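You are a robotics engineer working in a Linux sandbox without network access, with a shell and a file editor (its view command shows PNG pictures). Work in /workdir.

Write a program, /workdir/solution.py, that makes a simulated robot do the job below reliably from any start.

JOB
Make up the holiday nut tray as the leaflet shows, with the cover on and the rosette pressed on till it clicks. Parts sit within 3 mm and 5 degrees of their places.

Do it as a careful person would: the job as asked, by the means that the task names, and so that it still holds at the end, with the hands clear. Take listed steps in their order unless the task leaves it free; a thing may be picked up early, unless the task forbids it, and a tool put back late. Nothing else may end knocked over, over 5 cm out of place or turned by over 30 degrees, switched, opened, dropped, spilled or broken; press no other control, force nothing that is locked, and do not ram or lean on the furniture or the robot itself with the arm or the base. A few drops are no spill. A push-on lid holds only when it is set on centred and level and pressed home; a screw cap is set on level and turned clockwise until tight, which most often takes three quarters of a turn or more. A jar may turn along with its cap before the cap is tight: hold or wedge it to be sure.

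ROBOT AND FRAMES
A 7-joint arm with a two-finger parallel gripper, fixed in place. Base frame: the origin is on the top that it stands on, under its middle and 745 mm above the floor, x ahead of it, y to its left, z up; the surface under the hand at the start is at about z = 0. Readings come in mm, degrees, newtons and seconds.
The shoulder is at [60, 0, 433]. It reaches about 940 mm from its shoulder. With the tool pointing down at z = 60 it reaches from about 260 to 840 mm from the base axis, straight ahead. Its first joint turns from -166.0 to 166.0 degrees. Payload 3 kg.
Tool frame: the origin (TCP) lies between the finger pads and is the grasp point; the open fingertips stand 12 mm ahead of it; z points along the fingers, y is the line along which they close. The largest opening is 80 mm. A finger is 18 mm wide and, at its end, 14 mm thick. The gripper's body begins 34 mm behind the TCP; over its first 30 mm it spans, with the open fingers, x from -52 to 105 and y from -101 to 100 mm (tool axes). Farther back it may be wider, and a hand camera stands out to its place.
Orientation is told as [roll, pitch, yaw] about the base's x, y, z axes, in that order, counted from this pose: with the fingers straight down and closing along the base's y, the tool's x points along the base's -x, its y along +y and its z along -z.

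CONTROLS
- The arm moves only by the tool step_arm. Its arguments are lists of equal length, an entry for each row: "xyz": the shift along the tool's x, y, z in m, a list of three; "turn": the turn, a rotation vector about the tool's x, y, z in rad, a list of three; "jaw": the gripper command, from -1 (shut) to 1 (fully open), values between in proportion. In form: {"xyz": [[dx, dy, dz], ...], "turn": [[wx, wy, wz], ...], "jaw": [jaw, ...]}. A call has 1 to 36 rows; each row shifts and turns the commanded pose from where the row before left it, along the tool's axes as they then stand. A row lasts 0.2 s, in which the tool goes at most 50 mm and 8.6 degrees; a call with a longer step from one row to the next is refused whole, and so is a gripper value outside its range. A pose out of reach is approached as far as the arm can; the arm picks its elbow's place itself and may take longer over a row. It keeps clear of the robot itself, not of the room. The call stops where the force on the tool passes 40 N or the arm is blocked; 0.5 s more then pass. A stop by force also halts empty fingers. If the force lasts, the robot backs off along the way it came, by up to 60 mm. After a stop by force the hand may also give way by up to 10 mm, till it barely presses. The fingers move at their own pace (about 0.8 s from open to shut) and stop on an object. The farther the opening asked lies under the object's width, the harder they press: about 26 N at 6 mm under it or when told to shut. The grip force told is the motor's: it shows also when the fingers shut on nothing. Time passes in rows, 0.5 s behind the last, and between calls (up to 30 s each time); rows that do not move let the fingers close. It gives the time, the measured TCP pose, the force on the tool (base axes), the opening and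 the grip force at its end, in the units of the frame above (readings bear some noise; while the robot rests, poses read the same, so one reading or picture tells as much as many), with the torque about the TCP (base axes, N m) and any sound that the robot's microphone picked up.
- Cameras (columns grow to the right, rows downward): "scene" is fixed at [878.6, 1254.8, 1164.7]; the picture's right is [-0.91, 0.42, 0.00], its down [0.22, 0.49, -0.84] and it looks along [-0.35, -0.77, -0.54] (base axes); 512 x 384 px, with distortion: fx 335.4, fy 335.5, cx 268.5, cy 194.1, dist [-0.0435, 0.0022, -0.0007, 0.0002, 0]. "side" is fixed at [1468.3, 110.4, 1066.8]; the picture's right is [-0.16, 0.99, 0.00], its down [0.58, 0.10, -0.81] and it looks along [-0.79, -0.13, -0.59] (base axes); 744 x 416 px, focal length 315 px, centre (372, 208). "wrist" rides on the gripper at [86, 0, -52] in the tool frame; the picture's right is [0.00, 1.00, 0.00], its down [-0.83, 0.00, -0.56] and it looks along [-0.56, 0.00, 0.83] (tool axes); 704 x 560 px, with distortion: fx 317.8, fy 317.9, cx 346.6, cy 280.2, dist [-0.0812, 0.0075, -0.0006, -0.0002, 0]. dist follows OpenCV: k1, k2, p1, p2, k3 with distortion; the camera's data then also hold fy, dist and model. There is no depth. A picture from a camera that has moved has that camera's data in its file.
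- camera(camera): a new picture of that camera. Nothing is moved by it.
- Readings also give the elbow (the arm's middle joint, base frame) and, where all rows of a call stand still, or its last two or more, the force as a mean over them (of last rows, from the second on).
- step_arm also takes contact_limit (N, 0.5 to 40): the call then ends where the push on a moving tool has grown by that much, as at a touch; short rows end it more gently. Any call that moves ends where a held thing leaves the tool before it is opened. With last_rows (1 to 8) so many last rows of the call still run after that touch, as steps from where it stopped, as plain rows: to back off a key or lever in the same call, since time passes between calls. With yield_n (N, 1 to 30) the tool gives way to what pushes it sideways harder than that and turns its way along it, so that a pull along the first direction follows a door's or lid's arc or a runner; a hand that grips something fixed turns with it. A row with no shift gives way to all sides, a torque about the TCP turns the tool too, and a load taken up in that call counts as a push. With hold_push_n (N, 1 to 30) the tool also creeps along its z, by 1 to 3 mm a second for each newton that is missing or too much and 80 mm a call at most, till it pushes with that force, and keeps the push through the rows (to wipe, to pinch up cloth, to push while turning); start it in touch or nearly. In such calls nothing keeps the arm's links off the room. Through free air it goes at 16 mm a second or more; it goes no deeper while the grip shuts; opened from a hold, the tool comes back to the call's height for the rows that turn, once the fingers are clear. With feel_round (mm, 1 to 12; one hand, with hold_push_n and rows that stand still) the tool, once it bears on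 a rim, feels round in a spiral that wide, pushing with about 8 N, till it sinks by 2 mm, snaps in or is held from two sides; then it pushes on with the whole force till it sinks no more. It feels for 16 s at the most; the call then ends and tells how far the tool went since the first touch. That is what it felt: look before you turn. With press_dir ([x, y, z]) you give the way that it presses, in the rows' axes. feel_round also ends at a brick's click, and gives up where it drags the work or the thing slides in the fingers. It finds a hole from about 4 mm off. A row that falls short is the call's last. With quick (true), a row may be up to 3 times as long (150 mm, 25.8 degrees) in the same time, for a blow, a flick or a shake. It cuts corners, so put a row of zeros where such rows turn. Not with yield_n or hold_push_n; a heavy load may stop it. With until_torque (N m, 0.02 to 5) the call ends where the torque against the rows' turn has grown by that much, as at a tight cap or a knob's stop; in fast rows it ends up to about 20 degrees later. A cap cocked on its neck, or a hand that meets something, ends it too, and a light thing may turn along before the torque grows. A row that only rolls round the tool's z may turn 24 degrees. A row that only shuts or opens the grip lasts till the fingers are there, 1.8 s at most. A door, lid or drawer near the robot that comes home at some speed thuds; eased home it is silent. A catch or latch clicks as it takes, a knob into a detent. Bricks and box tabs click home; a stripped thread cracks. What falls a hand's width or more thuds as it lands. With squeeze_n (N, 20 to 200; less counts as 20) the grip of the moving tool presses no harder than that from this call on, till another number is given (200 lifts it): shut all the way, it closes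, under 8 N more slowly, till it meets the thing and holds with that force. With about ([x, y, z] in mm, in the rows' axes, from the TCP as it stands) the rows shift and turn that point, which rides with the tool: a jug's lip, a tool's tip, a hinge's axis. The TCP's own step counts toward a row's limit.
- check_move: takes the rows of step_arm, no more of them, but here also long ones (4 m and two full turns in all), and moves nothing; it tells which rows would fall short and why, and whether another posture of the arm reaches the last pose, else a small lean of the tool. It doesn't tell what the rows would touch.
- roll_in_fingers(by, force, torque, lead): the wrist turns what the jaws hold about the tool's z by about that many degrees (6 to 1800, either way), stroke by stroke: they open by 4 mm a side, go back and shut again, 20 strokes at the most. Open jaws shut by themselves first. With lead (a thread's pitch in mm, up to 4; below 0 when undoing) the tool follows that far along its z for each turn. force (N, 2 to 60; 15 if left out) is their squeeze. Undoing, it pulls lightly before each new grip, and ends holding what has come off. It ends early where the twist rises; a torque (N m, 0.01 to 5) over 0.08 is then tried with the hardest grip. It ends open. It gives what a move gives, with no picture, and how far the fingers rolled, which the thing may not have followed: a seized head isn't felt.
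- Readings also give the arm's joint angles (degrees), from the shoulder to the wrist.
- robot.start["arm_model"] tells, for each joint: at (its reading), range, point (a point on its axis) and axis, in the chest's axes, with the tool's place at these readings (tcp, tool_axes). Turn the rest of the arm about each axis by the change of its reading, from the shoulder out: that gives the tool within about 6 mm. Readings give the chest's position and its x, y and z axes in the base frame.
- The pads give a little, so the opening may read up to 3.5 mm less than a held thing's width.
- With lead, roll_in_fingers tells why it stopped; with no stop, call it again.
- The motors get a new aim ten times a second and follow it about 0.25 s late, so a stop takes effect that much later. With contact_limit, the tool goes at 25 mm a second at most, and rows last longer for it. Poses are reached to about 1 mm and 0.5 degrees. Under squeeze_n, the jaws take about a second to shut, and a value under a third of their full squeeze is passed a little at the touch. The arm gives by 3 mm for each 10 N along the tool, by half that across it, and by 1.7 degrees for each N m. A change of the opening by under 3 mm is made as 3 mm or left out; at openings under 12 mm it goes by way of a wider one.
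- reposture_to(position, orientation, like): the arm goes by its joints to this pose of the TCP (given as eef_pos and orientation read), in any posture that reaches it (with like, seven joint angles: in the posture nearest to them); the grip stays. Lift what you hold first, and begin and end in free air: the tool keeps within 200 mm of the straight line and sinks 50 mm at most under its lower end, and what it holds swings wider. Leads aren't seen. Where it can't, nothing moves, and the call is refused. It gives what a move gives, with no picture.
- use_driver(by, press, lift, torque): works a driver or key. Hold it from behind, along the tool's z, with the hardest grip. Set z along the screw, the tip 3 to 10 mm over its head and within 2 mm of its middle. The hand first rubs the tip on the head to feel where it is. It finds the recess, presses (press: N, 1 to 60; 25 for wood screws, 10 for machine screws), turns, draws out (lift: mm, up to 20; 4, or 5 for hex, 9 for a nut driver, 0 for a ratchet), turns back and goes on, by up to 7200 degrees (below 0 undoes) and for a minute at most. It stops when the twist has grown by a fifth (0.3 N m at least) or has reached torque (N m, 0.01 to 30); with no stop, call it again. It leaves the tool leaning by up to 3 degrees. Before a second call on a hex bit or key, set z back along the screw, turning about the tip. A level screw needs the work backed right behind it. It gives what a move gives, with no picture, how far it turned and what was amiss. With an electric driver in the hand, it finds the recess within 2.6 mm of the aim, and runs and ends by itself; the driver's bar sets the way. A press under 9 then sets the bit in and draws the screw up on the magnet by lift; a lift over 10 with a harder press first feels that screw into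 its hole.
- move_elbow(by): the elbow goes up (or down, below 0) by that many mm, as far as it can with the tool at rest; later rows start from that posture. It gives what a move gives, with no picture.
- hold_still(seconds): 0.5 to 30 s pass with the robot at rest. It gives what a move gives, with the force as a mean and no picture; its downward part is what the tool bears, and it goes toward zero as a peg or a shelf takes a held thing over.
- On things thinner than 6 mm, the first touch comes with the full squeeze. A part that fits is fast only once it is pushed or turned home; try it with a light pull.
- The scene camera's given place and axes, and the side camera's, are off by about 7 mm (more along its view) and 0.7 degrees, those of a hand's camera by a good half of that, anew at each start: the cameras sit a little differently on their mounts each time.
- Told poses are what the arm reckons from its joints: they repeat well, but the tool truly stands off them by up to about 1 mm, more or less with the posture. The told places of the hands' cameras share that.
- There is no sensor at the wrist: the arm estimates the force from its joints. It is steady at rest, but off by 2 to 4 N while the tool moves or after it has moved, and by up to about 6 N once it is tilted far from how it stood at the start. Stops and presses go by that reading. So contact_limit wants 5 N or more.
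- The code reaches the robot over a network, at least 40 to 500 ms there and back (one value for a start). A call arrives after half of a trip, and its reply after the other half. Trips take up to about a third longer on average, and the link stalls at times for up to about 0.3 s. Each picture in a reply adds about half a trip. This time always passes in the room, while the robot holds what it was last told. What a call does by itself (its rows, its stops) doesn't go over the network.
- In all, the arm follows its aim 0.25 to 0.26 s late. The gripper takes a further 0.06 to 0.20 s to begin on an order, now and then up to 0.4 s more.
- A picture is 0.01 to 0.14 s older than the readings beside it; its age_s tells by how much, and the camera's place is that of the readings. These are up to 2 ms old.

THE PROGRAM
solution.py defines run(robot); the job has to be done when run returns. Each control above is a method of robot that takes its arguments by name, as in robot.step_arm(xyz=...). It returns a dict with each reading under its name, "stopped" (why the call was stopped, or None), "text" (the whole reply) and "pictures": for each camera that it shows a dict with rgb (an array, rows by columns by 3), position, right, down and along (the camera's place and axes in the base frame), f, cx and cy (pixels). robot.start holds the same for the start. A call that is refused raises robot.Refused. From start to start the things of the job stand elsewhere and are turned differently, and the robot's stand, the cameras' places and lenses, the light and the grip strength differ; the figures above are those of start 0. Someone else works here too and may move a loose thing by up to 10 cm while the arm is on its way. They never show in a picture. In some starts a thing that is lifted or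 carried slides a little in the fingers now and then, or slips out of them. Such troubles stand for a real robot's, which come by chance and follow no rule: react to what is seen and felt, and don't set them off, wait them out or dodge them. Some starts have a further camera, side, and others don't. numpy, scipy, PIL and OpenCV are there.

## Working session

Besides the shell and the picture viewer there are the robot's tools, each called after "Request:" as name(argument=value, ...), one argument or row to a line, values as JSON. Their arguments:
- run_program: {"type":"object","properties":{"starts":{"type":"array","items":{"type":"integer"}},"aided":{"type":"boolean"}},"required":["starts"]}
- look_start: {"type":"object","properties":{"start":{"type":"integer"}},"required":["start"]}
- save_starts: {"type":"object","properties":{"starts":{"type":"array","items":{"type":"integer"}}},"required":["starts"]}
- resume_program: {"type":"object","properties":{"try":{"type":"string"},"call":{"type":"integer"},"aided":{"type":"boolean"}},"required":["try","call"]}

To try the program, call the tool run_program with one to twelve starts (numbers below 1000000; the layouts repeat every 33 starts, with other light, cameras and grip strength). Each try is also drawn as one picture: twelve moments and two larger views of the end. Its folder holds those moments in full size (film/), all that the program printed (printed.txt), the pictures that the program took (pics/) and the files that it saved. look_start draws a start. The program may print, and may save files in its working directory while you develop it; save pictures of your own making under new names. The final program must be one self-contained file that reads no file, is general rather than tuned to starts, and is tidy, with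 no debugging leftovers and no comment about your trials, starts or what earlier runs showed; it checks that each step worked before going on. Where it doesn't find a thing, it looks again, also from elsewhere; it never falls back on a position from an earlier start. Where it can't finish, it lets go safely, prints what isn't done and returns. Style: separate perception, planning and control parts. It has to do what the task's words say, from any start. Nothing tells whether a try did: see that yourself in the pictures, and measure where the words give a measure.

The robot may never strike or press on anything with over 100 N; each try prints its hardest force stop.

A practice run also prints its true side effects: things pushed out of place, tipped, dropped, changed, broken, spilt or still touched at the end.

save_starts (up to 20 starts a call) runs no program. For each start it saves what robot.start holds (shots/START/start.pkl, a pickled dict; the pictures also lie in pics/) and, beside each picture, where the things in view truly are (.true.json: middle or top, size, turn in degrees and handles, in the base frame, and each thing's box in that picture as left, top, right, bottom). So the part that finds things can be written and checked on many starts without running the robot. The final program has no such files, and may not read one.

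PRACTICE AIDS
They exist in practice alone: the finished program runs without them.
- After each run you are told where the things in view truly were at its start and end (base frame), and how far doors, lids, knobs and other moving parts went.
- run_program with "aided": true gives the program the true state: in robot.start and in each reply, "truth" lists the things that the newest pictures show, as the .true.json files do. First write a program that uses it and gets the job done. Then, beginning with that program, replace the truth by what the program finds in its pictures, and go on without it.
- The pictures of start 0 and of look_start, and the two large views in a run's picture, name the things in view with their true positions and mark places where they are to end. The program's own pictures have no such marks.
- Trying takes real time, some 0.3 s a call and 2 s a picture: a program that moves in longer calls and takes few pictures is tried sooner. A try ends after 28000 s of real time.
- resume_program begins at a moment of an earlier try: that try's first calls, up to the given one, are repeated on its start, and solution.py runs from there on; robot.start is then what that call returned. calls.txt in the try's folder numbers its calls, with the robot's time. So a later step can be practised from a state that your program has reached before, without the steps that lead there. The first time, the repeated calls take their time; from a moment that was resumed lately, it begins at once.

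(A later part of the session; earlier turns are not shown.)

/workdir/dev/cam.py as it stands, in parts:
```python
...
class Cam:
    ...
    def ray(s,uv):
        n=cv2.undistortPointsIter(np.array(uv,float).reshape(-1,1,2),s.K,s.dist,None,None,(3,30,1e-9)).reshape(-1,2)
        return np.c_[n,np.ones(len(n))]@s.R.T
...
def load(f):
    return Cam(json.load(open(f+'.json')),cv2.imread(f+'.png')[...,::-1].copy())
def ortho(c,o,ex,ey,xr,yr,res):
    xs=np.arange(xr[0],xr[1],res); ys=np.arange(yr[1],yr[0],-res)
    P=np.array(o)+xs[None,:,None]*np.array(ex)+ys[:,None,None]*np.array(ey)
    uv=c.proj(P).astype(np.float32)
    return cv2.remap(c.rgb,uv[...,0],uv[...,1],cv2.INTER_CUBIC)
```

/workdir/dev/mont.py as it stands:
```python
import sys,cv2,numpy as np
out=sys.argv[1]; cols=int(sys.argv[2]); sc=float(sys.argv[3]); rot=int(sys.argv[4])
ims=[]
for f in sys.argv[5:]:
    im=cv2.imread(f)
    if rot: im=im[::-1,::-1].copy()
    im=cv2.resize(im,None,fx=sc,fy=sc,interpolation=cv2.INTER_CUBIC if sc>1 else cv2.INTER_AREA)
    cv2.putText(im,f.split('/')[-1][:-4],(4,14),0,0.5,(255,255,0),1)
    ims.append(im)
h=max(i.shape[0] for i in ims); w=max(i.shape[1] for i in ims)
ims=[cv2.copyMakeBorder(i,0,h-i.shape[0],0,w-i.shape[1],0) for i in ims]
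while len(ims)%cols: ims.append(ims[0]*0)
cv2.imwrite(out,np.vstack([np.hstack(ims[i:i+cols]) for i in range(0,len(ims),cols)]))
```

```bash
cd /workdir; d=$(ls -d runs/* | tail -1); echo $d; cut -c1-420 $d/printed.txt | head -70
```

```text
runs/005_start0
['Refused', 'start']
move [450.   0. 200.] [0. 0. 0.] -> [449.8, -0.1, 200.0] [0.0, 0.0, 0.0] [-0.4, -1.8, -1.1] 79.9 None [6.7, 3.2, -6.5, 158.0, 1.1, 18.7, -0.8] [] 2.1
## near yaw0 t0 0.43 {'stopped': None, 'would fall short': "row 7, 8, 9 (row 7: the arm would meet the robot's body; short by 19.0 mm and 0.0 degrees; no clear posture reaches the last pose from here)"} 
 would fall short: row 7, 8, 9 (row 7: the arm would meet the robot's body; short by 19.0 mm and 0.0 degrees; no clear posture reaches the last pose from here)
## near yaw0 t-20 0.43 {'stopped': None, 'would fall short': "row 8, 9 (row 8: the arm would meet the robot's body; short by 20.0 mm and 0.0 degrees; no clear posture reaches the last pose from here; it does with the tool turned by [-20.0, 21.0, 7.0] degrees about the base axes)"} 
 would fall short: row 8, 9 (row 8: the arm would meet the robot's body; short by 20.0 mm and 0.0 degrees; no clear posture reaches the last pose from here; it does with the tool turned by [-20.0, 21.0, 7.0] degrees about the base axes)
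## near yaw90 t0 0.5 {'stopped': None, 'would fall short': "row 6, 7, 8, 9 (row 6: the arm would meet the robot's body; short by 6.0 mm and 0.0 degrees; no clear posture reaches the last pose from here)"} 
 would fall short: row 6, 7, 8, 9 (row 6: the arm would meet the robot's body; short by 6.0 mm and 0.0 degrees; no clear posture reaches the last pose from here)
## near yaw90 t-20 0.49 {'stopped': None, 'would fall short': "row 8, 9 (row 8: the arm would meet the robot's body; short by 14.0 mm and 0.0 degrees; no clear posture reaches the last pose from here; it does with the tool turned by [0.0, 30.0, 0.0] degrees about the base axes)"} 
 would fall short: row 8, 9 (row 8: the arm would meet the robot's body; short by 14.0 mm and 0.0 degrees; no clear posture reaches the last pose from here; it does with the tool turned by [0.0, 30.0, 0.0] degrees about the base axes)
## near yaw180 t0 0.61 {'stopped': None, 'would fall short': "row 9 (row 9: the arm would meet the robot's body; short by 8.0 mm and 0.0 degrees; no clear posture reaches the last pose from here; it does with the tool turned by [-11.0, 11.0, 0.0] degrees about the base axes)"} 
 would fall short: row 9 (row 9: the arm would meet the robot's body; short by 8.0 mm and 0.0 degrees; no clear posture reaches the last pose from here; it does with the tool turned by [-11.0, 11.0, 0.0] degrees about the base axes)
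## near yaw180 t-20 0.27 {'stopped': None, 'every row is in reach': ''} 
 every row is in reach
## near yaw-90 t0 0.46 {'stopped': None, 'would fall short': "row 7, 8, 9 (row 7: the arm would meet the robot's body; short by 14.0 mm and 0.0 degrees; no clear posture reaches the last pose from here)"} 
 would fall short: row 7, 8, 9 (row 7: the arm would meet the robot's body; short by 14.0 mm and 0.0 degrees; no clear posture reaches the last pose from here)
## near yaw-90 t-20 0.5 {'stopped': None, 'would fall short': "row 8, 9 (row 8: the arm would meet the robot's body; short by 13.0 mm and 0.0 degrees; no clear posture reaches the last pose from here; it does with the tool turned by [0.0, 30.0, 0.0] degrees about the base axes)"} 
 would fall short: row 8, 9 (row 8: the arm would meet the robot's body; short by 13.0 mm and 0.0 degrees; no clear posture reaches the last pose from here; it does with the tool turned by [0.0, 30.0, 0.0] degrees about the base axes)
## far yaw0 t0 0.51 {'stopped': None, 'would fall short': 'row 5, 6, 7, 8, 9, 10, 11 (row 5: the arm is stretched; short by 17.0 mm and 0.0 degrees; no clear posture reaches the last pose from here)'} 
 would fall short: row 5, 6, 7, 8, 9, 10, 11 (row 5: the arm is stretched; short by 17.0 mm and 0.0 degrees; no clear posture reaches the last pose from here)
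## far yaw0 t20 0.83 {'stopped': None, 'would fall short': 'row 9, 10, 11 (row 9: the arm is stretched; short by 3.0 mm and 0.0 degrees; no clear posture reaches the last pose from here)'} 
 would fall short: row 9, 10, 11 (row 9: the arm is stretched; short by 3.0 mm and 0.0 degrees; no clear posture reaches the last pose from here)
## far yaw0 t35 0.53 {'stopped': None, 'would fall short': 'row 11 (row 11: the arm is stretched; short by 3.0 mm and 0.0 degrees; no clear posture reaches the last pose from here)'} 
 would fall short: row 11 (row 11: the arm is stretched; short by 3.0 mm and 0.0 degrees; no clear posture reaches the last pose from here)
## far yaw180 t20 0.73 {'stopped': None, 'would fall short': 'row 9, 10, 11 (row 9: the arm is stretched; short by 4.0 mm and 0.0 degrees; no clear posture reaches the last pose from here)'} 
 would fall short: row 9, 10, 11 (row 9: the arm is stretched; short by 4.0 mm and 0.0 degrees; no clear posture reaches the last pose from here)
## far yaw180 t35 0.66 {'stopped': None, 'would fall short': 'row 11 (row 11: joint 2 at its end (1 is at the shoulder); short by 4.0 mm and 0.0 degrees; no clear posture reaches the last pose from here)'} 
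 would fall short: row 11 (row 11: joint 2 at its end (1 is at the shoulder); short by 4.0 mm and 0.0 degrees; no clear posture reaches the last pose from here)
## far yaw180 t45 0.69 {'stopped': None, 'would fall short': 'row 11 (row 11: joint 2 at its end (1 is at the shoulder); short by 6.0 mm and 0.0 degrees; another posture of the arm reaches the last pose)'} 
 would fall short: row 11 (row 11: joint 2 at its end (1 is at the shoulder); short by 6.0 mm and 0.0 degrees; another posture of the arm reaches the last pose)
move [450.  50. 120.] [0. 0. 0.] -> [449.8, 49.8, 119.9] [0.0, 0.0, 0.0] [0.4, -0.8, -2.1] 79.9 None [10.1, 20.2, -1.6, 154.4, 5.4, 5.4, 3.3] [] 9.1
move [450.3  50.  120. ] [0. 0. 0.] -> [449.7, 49.9, 119.9] [0.0, 0.0, 0.0] [0.3, -0.9, -2.0] 79.9 None [10.1, 20.2, -1.6, 154.4, 5.4, 5.5, 3.3] [] 10.3
move [450.6  50.  120. ] [0. 0. 0.] -> [450.5, 50.2, 119.7] [0.0, 0.0, 0.0] [1.3, -1.4, -1.4] 79.9 None [10.1, 20.2, -1.6, 154.2, 5.4, 5.6, 3.3] [] 11.7
move [450.9  50.  120. ] [0. 0. 0.] -> [450.5, 50.2, 119.7] [0.0, 0.0, 0.0] [1.3, -1.2, -1.4] 79.9 None [10.1, 20.2, -1.6, 154.2, 5.4, 5.6, 3.3] [] 13.0
move [450.6  50.  120. ] [0. 0. 0.] -> [450.5, 50.2, 119.7] [0.0, 0.0, 0.0] [1.3, -1.4, -1.4] 79.9 None [10.1, 20.2, -1.6, 154.2, 5.4, 5.6, 3.3] [] 14.2
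move [450.3  50.  120. ] [0. 0. 0.] -> [450.5, 50.2, 119.7] [0.0, 0.0, 0.0] [1.2, -1.2, -1.4] 79.9 None [10.1, 20.2, -1.6, 154.2, 5.4, 5.6, 3.3] [] 15.5
move [450.3  50.5 120. ] [0. 0. 0.] -> [450.5, 50.2, 119.7] [0.0, 0.0, 0.0] [1.3, -1.2, -1.3] 79.9 None [10.1, 20.2, -1.6, 154.2, 5.4, 5.6, 3.3] [] 16.8
move [450.3  51.  120. ] [0. 0. 0.] -> [450.1, 51.6, 119.6] [0.0, 0.0, 0.0] [1.6, -1.0, -1.1] 79.9 None [10.4, 20.2, -1.6, 154.3, 5.4, 5.5, 3.5] [] 18.1
move [450.3  50.  120. ] [0. 0. 0.] -> [450.4, 50.0, 119.7] [0.0, 0.0, 0.0] [1.4, -0.8, -1.5] 79.9 None [10.1, 20.2, -1.6, 154.2, 5.4, 5.5, 3.3] [] 19.3
move [450.3  50.  119. ] [0. 0. 0.] -> [450.6, 50.1, 118.9] [0.0, 0.0, 0.0] [0.7, -0.5, -0.7] 79.9 None [10.1, 20.5, -1.5, 154.2, 5.4, 5.4, 3.3] [] 20.7
move [450.3  50.  109. ] [0. 0. 0.] -> [449.8, 50.5, 109.0] [0.0, 0.0, 0.0] [0.7, -1.1, -1.8] 79.9 None [9.7, 22.5, -1.1, 153.6, 5.6, 3.9, 3.2] [] 21.9
move [450.3  50.   99. ] [0. 0. 0.] -> [450.0, 50.1, 98.6] [0.0, 0.0, 0.0] [1.5, -0.1, -1.2] 79.9 None [9.2, 24.7, -0.6, 152.9, 5.7, 2.4, 3.0] [] 23.2
move [450.3  50.   99. ] [0. 0. 0.] -> [450.0, 50.0, 98.6] [0.0, 0.0, 0.0] [1.5, 0.0, -1.1] 79.9 None [9.2, 24.6, -0.6, 153.0, 5.7, 2.4, 3.0] [] 24.5
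move [450.3  50.   99. ] [0.  0.  0.2] -> [450.0, 50.0, 98.6] [0.0, 0.0, 0.0] [1.5, -0.1, -1.1] 79.9 None [9.2, 24.7, -0.6, 153.0, 5.7, 2.4, 3.0] [] 25.7
move [450.3  50.   99. ] [0.  0.  0.4] -> [450.0, 50.0, 98.6] [0.0, 0.0, 0.5] [0.8, 0.3, -0.9] 79.9 None [9.1, 24.7, -0.6, 153.0, 5.4, 2.4, 2.6] [] 27.0
move [450.3  50.   99. ] [0.  0.  0.6] -> [450.0, 50.0, 98.6] [0.0, 0.0, 0.5] [0.7, 0.1, -0.9] 79.9 None [9.1, 24.7, -0.6, 153.0, 5.4, 2.4, 2.6] [] 28.2
move [450.3  50.   99. ] [0.  0.  0.2] -> [450.0, 50.0, 98.6] [0.0, 0.0, 0.0] [0.5, 0.5, -0.9] 79.9 None [9.2, 24.7, -0.6, 152.9, 5.7, 2.4, 3.0] [] 29.5
time: 32.3
eef_pos: [450.0, 50.1, 98.6]
orientation: [0.0, 0.0, 0.0]
contact_force: [0.7, 0.6, -0.9]
mean force: [0.64, 0.48, -0.94]
ft_torque: [0.09, 0.06, -0.06]
finger_gap: 79.9
finger_force: 0.1
joint angles: [9.2, 24.7, -0.6, 152.9, 5.7, 2.4, 3.0]
elbow: [264.1, 32.0, 685.8]
chest position: [0.0, -0.0, 432.9]
chest axes: [[1.0, 0.0, 0.0], [0.0, 1.0, 0.0], [0.0, 0.0, 1.0]]
move [450.3  50.   99. ] [0.  0.  0.2] -> [450.0, 50.1, 98.5] [0.0, 0.0, 0.0] [0.6, 0.7, -1.0] 50.0 None [9.2, 24.7, -0.6, 152.9, 5.7, 2.4, 3.0] [] 33.8
move [450.3  50.   99. ] [0.  0.  0.2] -> [450.0, 50.1, 98.5] [0.0, 0.0, 0.0] [0.7, 0.3, -1.0] 30.0 None [9.2, 24.7, -0.6, 152.9, 5.7, 2.4, 3.0] [] 35.6
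move [450.3  50.   99. ] [0.  0.  0.2] -> [450.0, 50.1, 98.5] [0.0, 0.0, 0.0] [0.7, 0.3, -0.9] 15.9 None [9.2, 24.7, -0.6, 152.9, 5.7, 2.4, 3.0] [] 37.4
move [450.3  50.   99. ] [0.  0.  0.2] -> [450.0, 50.1, 98.5] [0.0, 0.0, 0.0] [0.6, 0.5, -1.0] 0.0 None [9.2, 24.7, -0.6, 152.9, 5.7, 2.4, 3.0] [] 39.1
move [450.3  50.   99. ] [0.  0.  0.2] -> [450.0, 50.1, 98.4] [0.0, 0.0, 0.0] [0.6, 0.3, -1.0] 79.7 None [9.2, 24.7, -0.6, 152.9, 5.7, 2.4, 3.0] [] 41.4
move [450.   0. 200.] [ 0.  0. 90.] -> [449.7, -0.2, 199.6] [0.1, 0.2, 89.8] [0.6, -1.3, -2.8] 79.7 None [-20.4, 3.5, 19.6, 157.9, -4.3, 19.0, -86.5] [] 45.3
move [420.   0. 200.] [  0.   0. 180.] -> [419.6, -0.3, 199.4] [0.1, 0.1, 179.9] [-0.5, 0.5, -0.6] 79.7 None [-22.3, -0.4, 22.4, 163.4, 0.1, 16.8, -180.0] [] 49.4
move [400. 100. 200.] [   0.    0. -170.] -> [399.4, 100.7, 199.8] [0.0, 0.2, -169.9] [0.4, -1.3, -1.6] 79.7 None [-13.0, -1.4, 30.1, 164.5, 2.3, 16.5, -175.1] [] 51.5
move [ 400. -100.  200.] [  0.   0. 170.] -> [399.8, -100.3, 199.7] [0.0, -0.1, 170.2] [-1.1, -0.3, -2.3] 79.7 None [-27.7, -1.1, 11.4, 164.2, 0.5, 16.9, -187.0] [] 54.1
move [380.   0. 130.] [  0.   0. 180.] -> [380.1, -0.1, 129.5] [0.2, -0.1, 179.9] [-0.3, -0.1, -0.2] 79.7 None [-5.3, 13.6, -0.7, 166.3, -22.7, 0.1, -163.1] [] 56.4
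```

```bash
cd /workdir; P=runs/005_start0/pics; ls $P/*.png | tr '\n' ' '; F=($(ls $P/*wrist.png)); python3 dev/mont.py pics/a.png 3 0.9 1 ${F[2]} ${F[4]} ${F[6]} ${F[7]} ${F[8]} ${F[10]}
```

```text
runs/005_start0/pics/000_scene.png runs/005_start0/pics/000_side.png runs/005_start0/pics/000_wrist.png runs/005_start0/pics/041_wrist.png runs/005_start0/pics/043_wrist.png runs/005_start0/pics/046_wrist.png runs/005_start0/pics/048_wrist.png runs/005_start0/pics/050_wrist.png runs/005_start0/pics/053_wrist.png runs/005_start0/pics/055_wrist.png runs/005_start0/pics/058_wrist.png runs/005_start0/pics/060_wrist.png runs/005_start0/pics/062_wrist.png runs/005_start0/pics/064_scene.png runs/005_start0/pics/065_side.png 
```

View /workdir/pics/a.png

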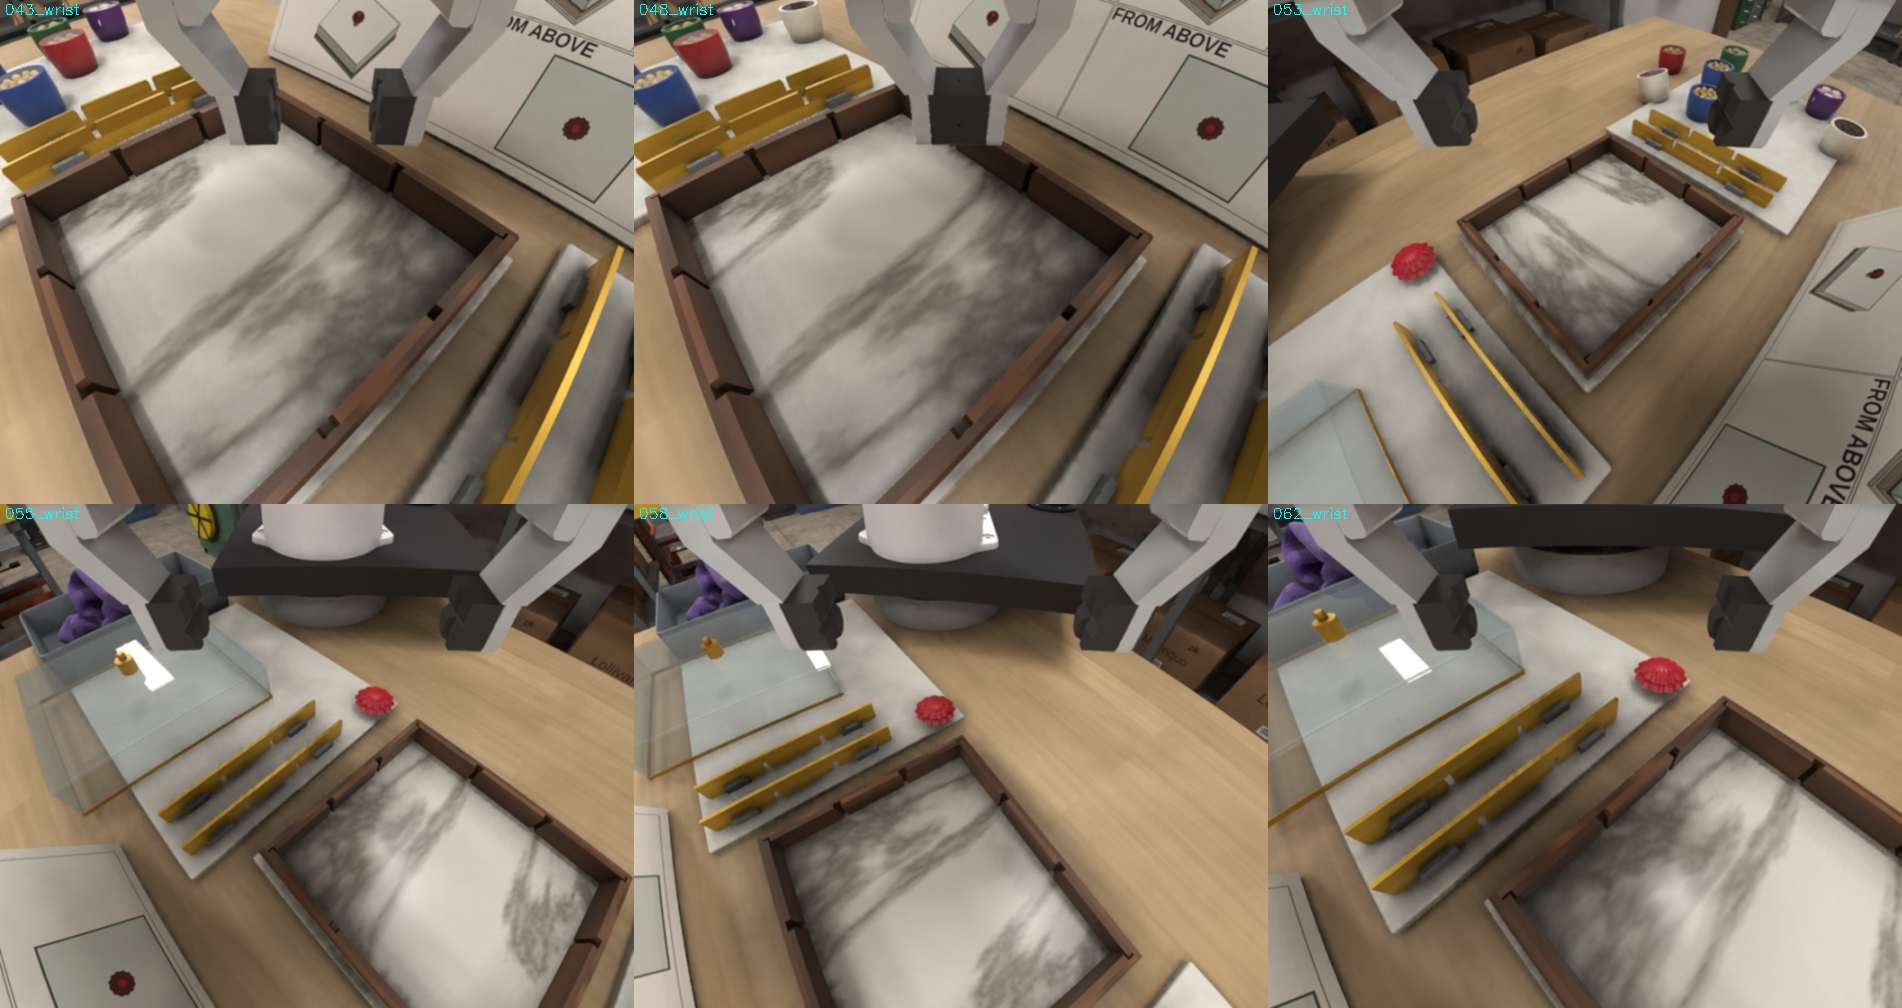

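```bash
cd /workdir; cat > dev/ba.py <<'E'
import sys,glob; sys.path.insert(0,'dev')
from cam import *
from scipy.spatial.transform import Rotation as Rot
from scipy.optimize import least_squares
import copy,pickle
fs=sorted(glob.glob('runs/004_start0/pics/*wrist.json'))[1:]+sorted(glob.glob('runs/005_start0/pics/*wrist.json'))[5:]
fs=[f[:-5] for f in fs]; cams=[load(f) for f in fs]
sift=cv2.SIFT_create(contrastThreshold=0.01)
F=[]
for c in cams:
    g=cv2.cvtColor(c.rgb,cv2.COLOR_RGB2GRAY); k,d=sift.detectAndCompute(g,None); F.append((np.array([x.pt for x in k])-0.25,d))
bf=cv2.BFMatcher(); M=[]
for i in range(len(cams)):
    for j in range(i):
        m=[a for a,b in bf.knnMatch(F[i][1],F[j][1],k=2) if a.distance<0.7*b.distance]
        if len(m)<5: continue
        a=F[i][0][[x.queryIdx for x in m]]; b=F[j][0][[x.trainIdx for x in m]]
        ra,rb=cams[i].ray(a),cams[j].ray(b); t=cams[j].p-cams[i].p
        n=np.cross(ra,rb); nn=(n*n).sum(1); s=(np.cross(t,rb)*n).sum(1)/nn; u=(np.cross(t,ra)*n).sum(1)/nn
        d=np.abs(n@t)/np.sqrt(nn); ok=(s>100)&(s<600)&(u>100)&(u<600)&(d<10)&(np.linalg.norm(a-b,axis=1)>5)
        if ok.sum()>3: M.append((i,j,(ra@cams[i].R)[ok],(rb@cams[j].R)[ok]))
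print(len(M),sum(len(m[2]) for m in M))
def pose(x,i):
    c=cams[i]; e=x[6+6*i:12+6*i]
    return c.p+c.R@x[:3]+e[:3], Rot.from_rotvec(e[3:]/100).as_matrix()@c.R@Rot.from_rotvec(x[3:6]/100).as_matrix()
def res(x,w):
    P=[pose(x,i) for i in range(len(cams))]; r=[]
    for i,j,a,b in M:
        ra=a@P[i][1].T; rb=b@P[j][1].T; t=P[j][0]-P[i][0]
        n=np.cross(ra,rb); r.append(318*(n@t)/np.sqrt((np.cross(t,ra)**2).sum(1)+(np.cross(t,rb)**2).sum(1))/0.3)
    return np.concatenate(r+[(x[6:].reshape(-1,6)*w).ravel()])
x=np.zeros(6+6*len(cams))
for w,fsx in ((np.array([20,20,20,50,50,50]),8),(np.array([2,2,2,8,8,8]),2)):
    s=least_squares(res,x,args=(w,),loss='cauchy',f_scale=fsx,max_nfev=25); x=s.x
    print(x[:3],np.degrees(x[3:6]/100),np.median(np.abs(s.fun))*.3)
e=x[6:].reshape(-1,6); print(np.round(np.c_[e[:,:3],np.degrees(e[:,3:]/100)],2))
for i,c in enumerate(cams): c.p,c.R=pose(x,i)
pickle.dump(dict(zip([f.split('/')[1][:3]+'/'+f.split('/')[-1][:3] for f in fs],cams)),open('dev/cams0.pkl','wb'))
E
time python3 dev/ba.py
```

```text
174 7545
[ 1.11306393 -2.85792354  7.7712331 ] [ 0.14194875 -0.00288108 -0.11044489] 0.17107286837394084
[ 1.18615193 -2.92080748  7.92643564] [ 0.1675368   0.00160991 -0.17042313] 0.1600814076941721
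[[ 0.87 -0.02  0.32  0.    0.06 -0.02]
 [ 0.01  0.17 -0.09 -0.02  0.02 -0.01]
 [ 0.06  0.45 -0.02  0.01  0.06  0.02]
 [ 0.27 -0.13  0.44  0.02  0.09  0.01]
 [-0.19 -0.41  0.07 -0.05 -0.01 -0.03]
 [-0.31  0.08 -0.24 -0.06  0.03 -0.04]
 [ 0.04 -0.06  0.   -0.04  0.    0.01]
 [ 0.2   0.49 -0.18 -0.01 -0.01 -0.07]
 [ 0.05 -0.08  0.06  0.    0.02  0.03]
 [ 0.01  0.16 -0.11  0.03  0.01  0.05]
 [-0.2   0.17 -0.12  0.09 -0.08  0.  ]
 [-0.29  0.01  0.14  0.01 -0.02  0.05]
 [ 0.05  0.    1.37 -0.06  0.11  0.07]
 [-0.31 -0.09  0.11 -0.08 -0.05 -0.04]
 [-0.16  0.01 -0.07  0.   -0.11  0.  ]
 [ 0.13 -0.37  0.05 -0.04 -0.06 -0.11]
 [ 0.11  0.12  0.02  0.02 -0.09 -0.13]
 [-0.12 -0.37  0.78 -0.01  0.07 -0.07]
 [-0.24 -0.3   0.05  0.05  0.    0.02]
 [ 0.03  0.1  -0.34 -0.01  0.02  0.01]
 [ 0.08 -0.03 -0.37  0.03 -0.03  0.02]
 [-0.26 -0.36 -0.12  0.04 -0.1  -0.05]
 [ 0.19  0.57 -0.35 -0.02 -0.02  0.24]
 [ 0.28  0.01 -0.25  0.09 -0.03 -0.  ]]
real	1m52.384s
user	1m47.139s
sys	0m1.076s
```

```bash
cd /workdir; cat > dev/orth.py <<'E'
import sys; sys.path.insert(0,'dev')
from cam import *
import pickle
C=pickle.load(open('dev/cams0.pkl','rb'))
def grid(im,xr,yr,res,step=5,g=0.7):
    im=(255*(im/255.)**g).astype(np.uint8)[...,::-1].copy()
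    for x in np.arange(np.ceil(xr[0]/step)*step,xr[1],step):
        X=int(round((x-xr[0])/res)); cv2.line(im,(X,0),(X,8),(0,255,255)); cv2.putText(im,'%d'%x,(X-8,20),0,0.35,(0,255,255))
        for y in np.arange(np.ceil(yr[0]/step)*step,yr[1],step):
            Y=int(round((yr[1]-y)/res)); cv2.circle(im,(X,Y),1,(255,255,0),-1)
    for y in np.arange(np.ceil(yr[0]/step)*step,yr[1],step):
        Y=int(round((yr[1]-y)/res)); cv2.putText(im,'%d'%y,(0,Y+4),0,0.35,(0,255,255))
    return im
def view(k,o,ex,ey,xr,yr,res,step=5):
    im=grid(ortho(C[k],o,ex,ey,xr,yr,res),xr,yr,res,step); cv2.putText(im,k,(30,im.shape[0]-5),0,0.5,(255,255,255)); return im
def ax(a): a=np.radians(a); return np.array([np.cos(a),np.sin(a),0]),np.array([-np.sin(a),np.cos(a),0])
E
python3 - <<'E'
import sys; sys.path.insert(0,'dev')
from orth import *
ex,ey=ax(43)
o=[460,94,36]
r=[]
r.append(np.hstack([view(k,o,ex,ey,(85,115),(-5,105),0.125) for k in ('004/027','004/020','004/018','005/062')]+[view(k,o,ex,ey,(-115,-85),(-5,105),0.125) for k in ('004/039','004/020','004/023','005/062')]))
r.append(np.hstack([view(k,o,ex,ey,(-115,5),(78,105),0.125) for k in ('004/039','004/020')]))
r.append(np.hstack([view(k,o,ex,ey,(-115,5),(-105,-78),0.125) for k in ('004/007','004/020')]))
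cv2.imwrite('pics/a.png',np.vstack(r))
E
```

```text
(no output)
```

View /workdir/pics/a.png

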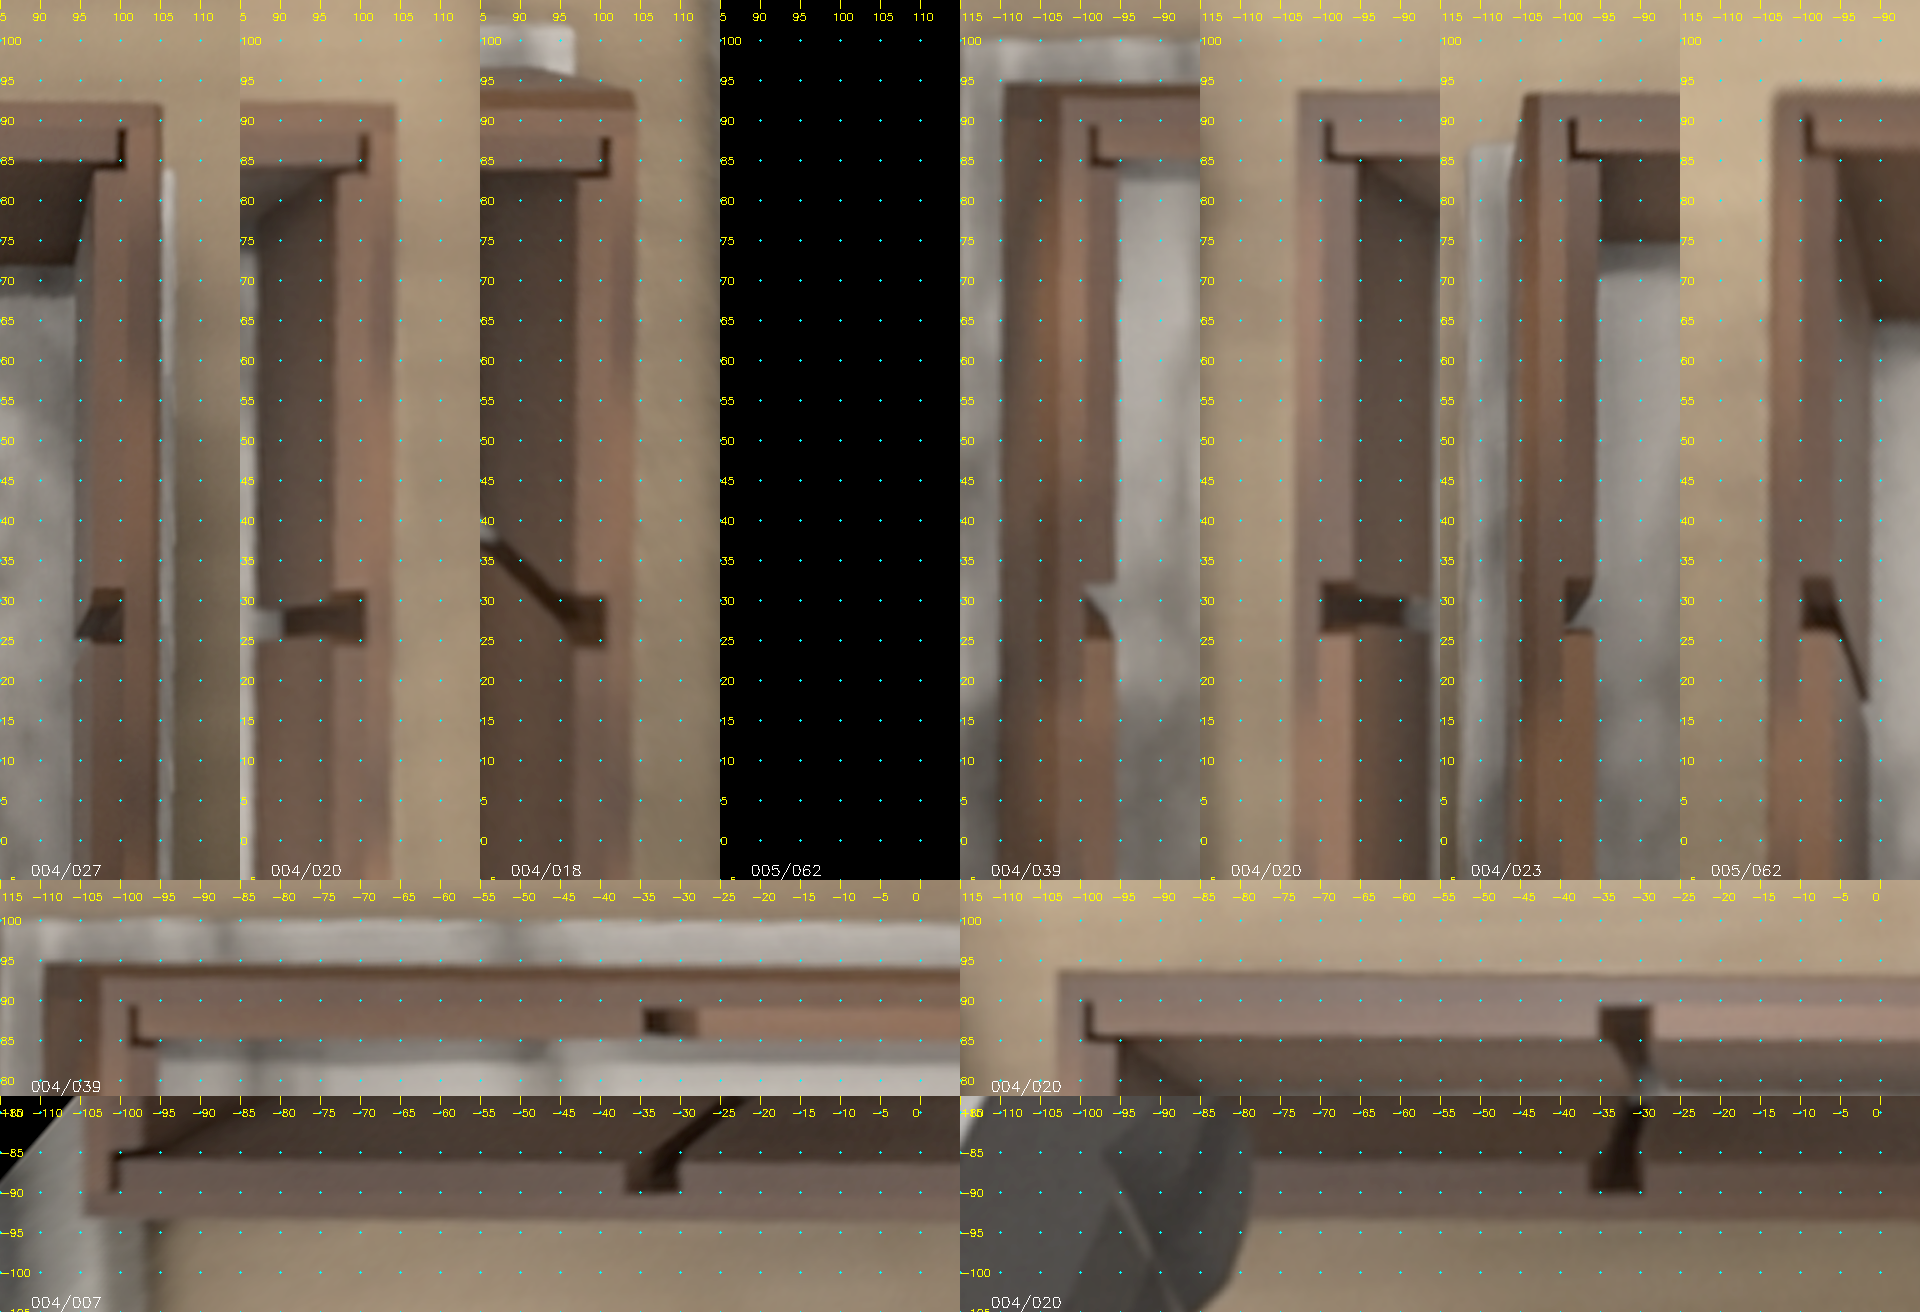

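```bash
cd /workdir; python3 - <<'E'
import sys; sys.path.insert(0,'dev')
from orth import *
ez=np.array([0,0,1.])
u,v=ax(45)
r=[]
o=np.array([578,202,0.])-1.5*u
r.append(view('004/027',o,-v,ez,(-120,120),(0,36),0.125))
r.append(view('004/025',o,-v,ez,(-120,120),(0,36),0.125))
o=np.array([381,-44,0.])+1.5*u
r.append(view('005/062',o,v,ez,(-120,120),(0,36),0.125))
# tray wall inner face
ex,ey=ax(42.6)
r.append(view('004/025',np.array([460,94,0])+96*ex,-ey,ez,(-120,120),(4,40),0.125))
def prof(k,c,xr,zr):
    d=np.array([c[0],c[1],0])-C[k].p; d[2]=0; d/=np.linalg.norm(d); e=np.array([d[1],-d[0],0])
    return view(k,[c[0],c[1],0],e,ez,xr,zr,0.125)
r.append(np.hstack([prof('004/027',(711,335),(-30,30),(-5,55)),prof('004/025',(711,335),(-30,30),(-5,55)),prof('005/062',(267,-204),(-15,15),(30,90)),prof('004/036',(267,-204),(-15,15),(30,90)),prof('005/062',(280,57),(-30,30),(-10,50))]))
cv2.imwrite('pics/a.png',np.vstack(r))
E
```

```text
(no output)
```

View /workdir/pics/a.png

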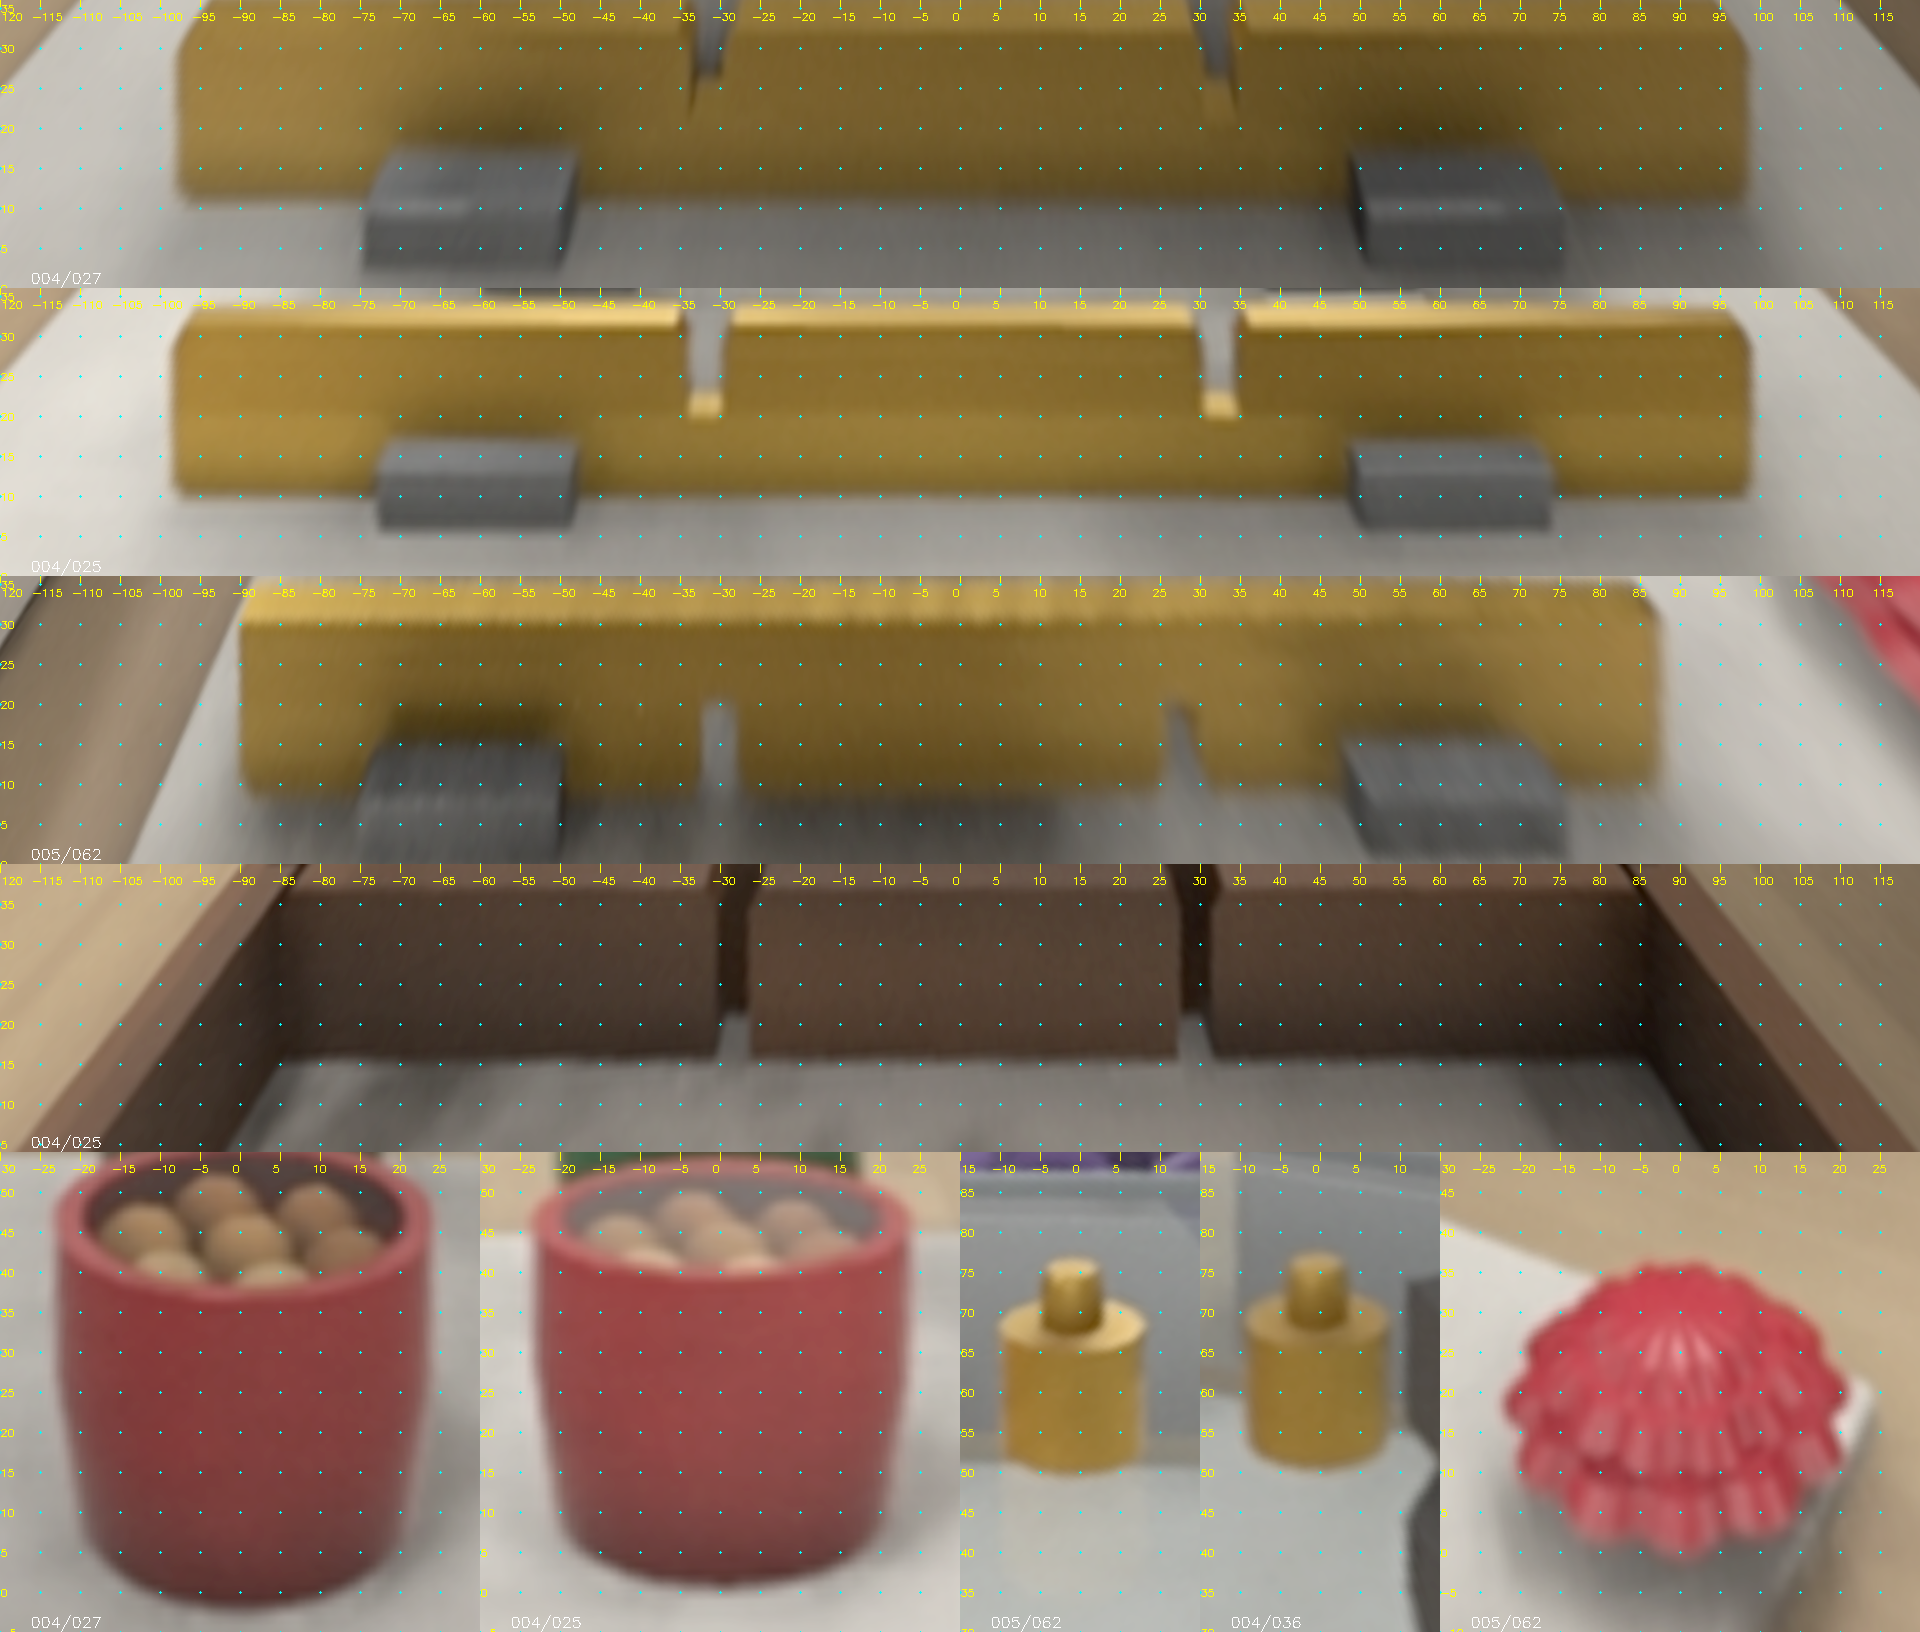

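```bash
cd /workdir; python3 - <<'E'
import sys; sys.path.insert(0,'dev')
from orth import *
def rot(k,pts,s,off=(0,0)): return np.array([[703-(x-off[0])/s,559-(y-off[1])/s] for x,y in pts])
def tri(obs):
    A=np.zeros((3,3));b=np.zeros(3)
    for k,uv in obs:
        r=C[k].ray([uv])[0]; r/=np.linalg.norm(r); M=np.eye(3)-np.outer(r,r); A+=M; b+=M@C[k].p
    return np.linalg.solve(A,b)
o=np.array([591.5,215.5,0]); v=np.array([.7071,-.7071,0]); u=np.array([-.7071,-.7071,0])
B=lambda p:np.round([(p-o)@u,(p-o)@v,p[2]],1)
# leaflet corners
print('leaf top left',B(tri([('004/004',(541,466)),('004/007',rot(0,[(269,22)],1.3)[0]),('004/002',(541,466))][:2])))
print('leaf top right',B(tri([('004/004',(141,472)),('004/009',rot(0,[(1583,20)],1.3,(915,0))[0])])))
print('leaf bot left',B(tri([('004/004',(538,183)),('004/007',rot(0,[(257,485)],1.3)[0]),('004/009',rot(0,[(953,474)],1.3,(915,0))[0])])))
print('leaf bot right',B(tri([('004/004',(146,179)),('004/009',rot(0,[(1586,493)],1.3,(915,0))[0])])))
print('plate corner top',tri([('005/055',rot(0,[(214,569)],.9,(0,504))[0]),('005/058',rot(0,[(808,567)],.9,(634,504))[0]),('004/042',rot(0,[(1662,468)],1.3,(915,0))[0])]))
print('plate corner bot',tri([('005/055',rot(0,[(216,597)],.9,(0,504))[0]),('005/062',rot(0,[(1457,548)],.9,(1268,504))[0]),('004/042',rot(0,[(1612,480)],1.3,(915,0))[0])]))
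print('tub corner',B(tri([('004/042',rot(0,[(1662,166)],1.3,(915,0))[0]),('004/044',rot(0,[(1834,850)],1.3,(915,728))[0])])))
print('boardL',[B(p) for p in C['004/027'].onz(rot(0,[(146,438),(787,438)],1.3),8)],[B(p) for p in C['004/030'].onz(rot(0,[(1549,231)],1.3,(915,0)),8)])
print('boardR',[B(p) for p in C['004/039'].onz(rot(0,[(435,409)],1.3),8)],[B(p) for p in C['004/046'].onz(rot(0,[(1690,1345)],1.3,(915,728)),8)],[B(p) for p in C['004/036'].onz(rot(0,[(1211,1028)],1.3,(915,728)),8)])
E
python3 - <<'E'
import cv2,numpy as np
def c(s,cam,x,y,w,h,k): return cv2.resize(cv2.imread(f'/workdir/shots/{s}/pics/000_{cam}.png')[y:y+h,x:x+w],(640,480),interpolation=cv2.INTER_CUBIC)
cv2.imwrite('/workdir/pics/a.png',np.vstack([np.hstack([c(2,'scene',0,0,320,240,2),c(6,'scene',240,30,272,204,3),c(14,'scene',0,0,512,384,2)]),np.hstack([c(19,'side',220,80,320,240,2),c(25,'side',220,80,320,240,2),c(32,'scene',0,0,512,384,2)])]))
E
grep -n "camera" runs/005_start0/calls.txt | head -3; cat runs/005_start0/pics/041_wrist.json; echo; cat runs/005_start0/pics/050_wrist.json; echo; cat runs/005_start0/pics/055_wrist.json
```

```text
leaf top left [-29.5 316.2 267.2]
leaf top right [402.9 345.3 275.3]
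leaf bot left [-30.6 171.3   7.4]
leaf bot right [395.5 176.4  -4.2]
plate corner top [ 146.27686128 -128.74332264  100.71254303]
plate corner bot [ 147.22566269 -132.19632764   68.99596309]
tub corner [589.1  54.4 112.5]
boardL [array([  34.4, -133. ,    8. ]), array([ 33.3, 134.4,   8. ])] [array([-282.9,  136.5,    8. ])]
boardR [array([ 316.7, -133.3,    8. ])] [array([ 638.4, -136. ,    8. ])] [array([317.6, 135.1,   8. ])]
35:35 34.1 s camera
37:37 36.0 s camera
39:39 37.8 s camera
{"position": [364.0, 49.8, 151.1], "right": [-0.0014, 1.0, 0.0006], "down": [0.8281, 0.0008, 0.5606], "along": [0.5606, 0.0013, -0.8281], "f": 317.8, "cx": 346.6, "cy": 280.2, "fy": 317.9, "dist": [-0.0812, 0.0075, -0.0006, -0.0002, 0], "model": "radial", "age_s": 0.108}
{"position": [364.0, 49.9, 151.0], "right": [-0.0016, 1.0, 0.0006], "down": [0.8281, 0.001, 0.5606], "along": [0.5606, 0.0014, -0.8281], "f": 317.8, "cx": 346.6, "cy": 280.2, "fy": 317.9, "dist": [-0.0812, 0.0075, -0.0006, -0.0002, 0], "model": "radial", "age_s": 0.111}
{"position": [506.3, -0.3, 252.3], "right": [-0.0001, -1.0, 0.0006], "down": [-0.8269, 0.0004, 0.5623], "along": [-0.5623, -0.0004, -0.8269], "f": 317.8, "cx": 346.6, "cy": 280.2, "fy": 317.9, "dist": [-0.0812, 0.0075, -0.0006, -0.0002, 0], "model": "radial", "age_s": 0.125}
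```

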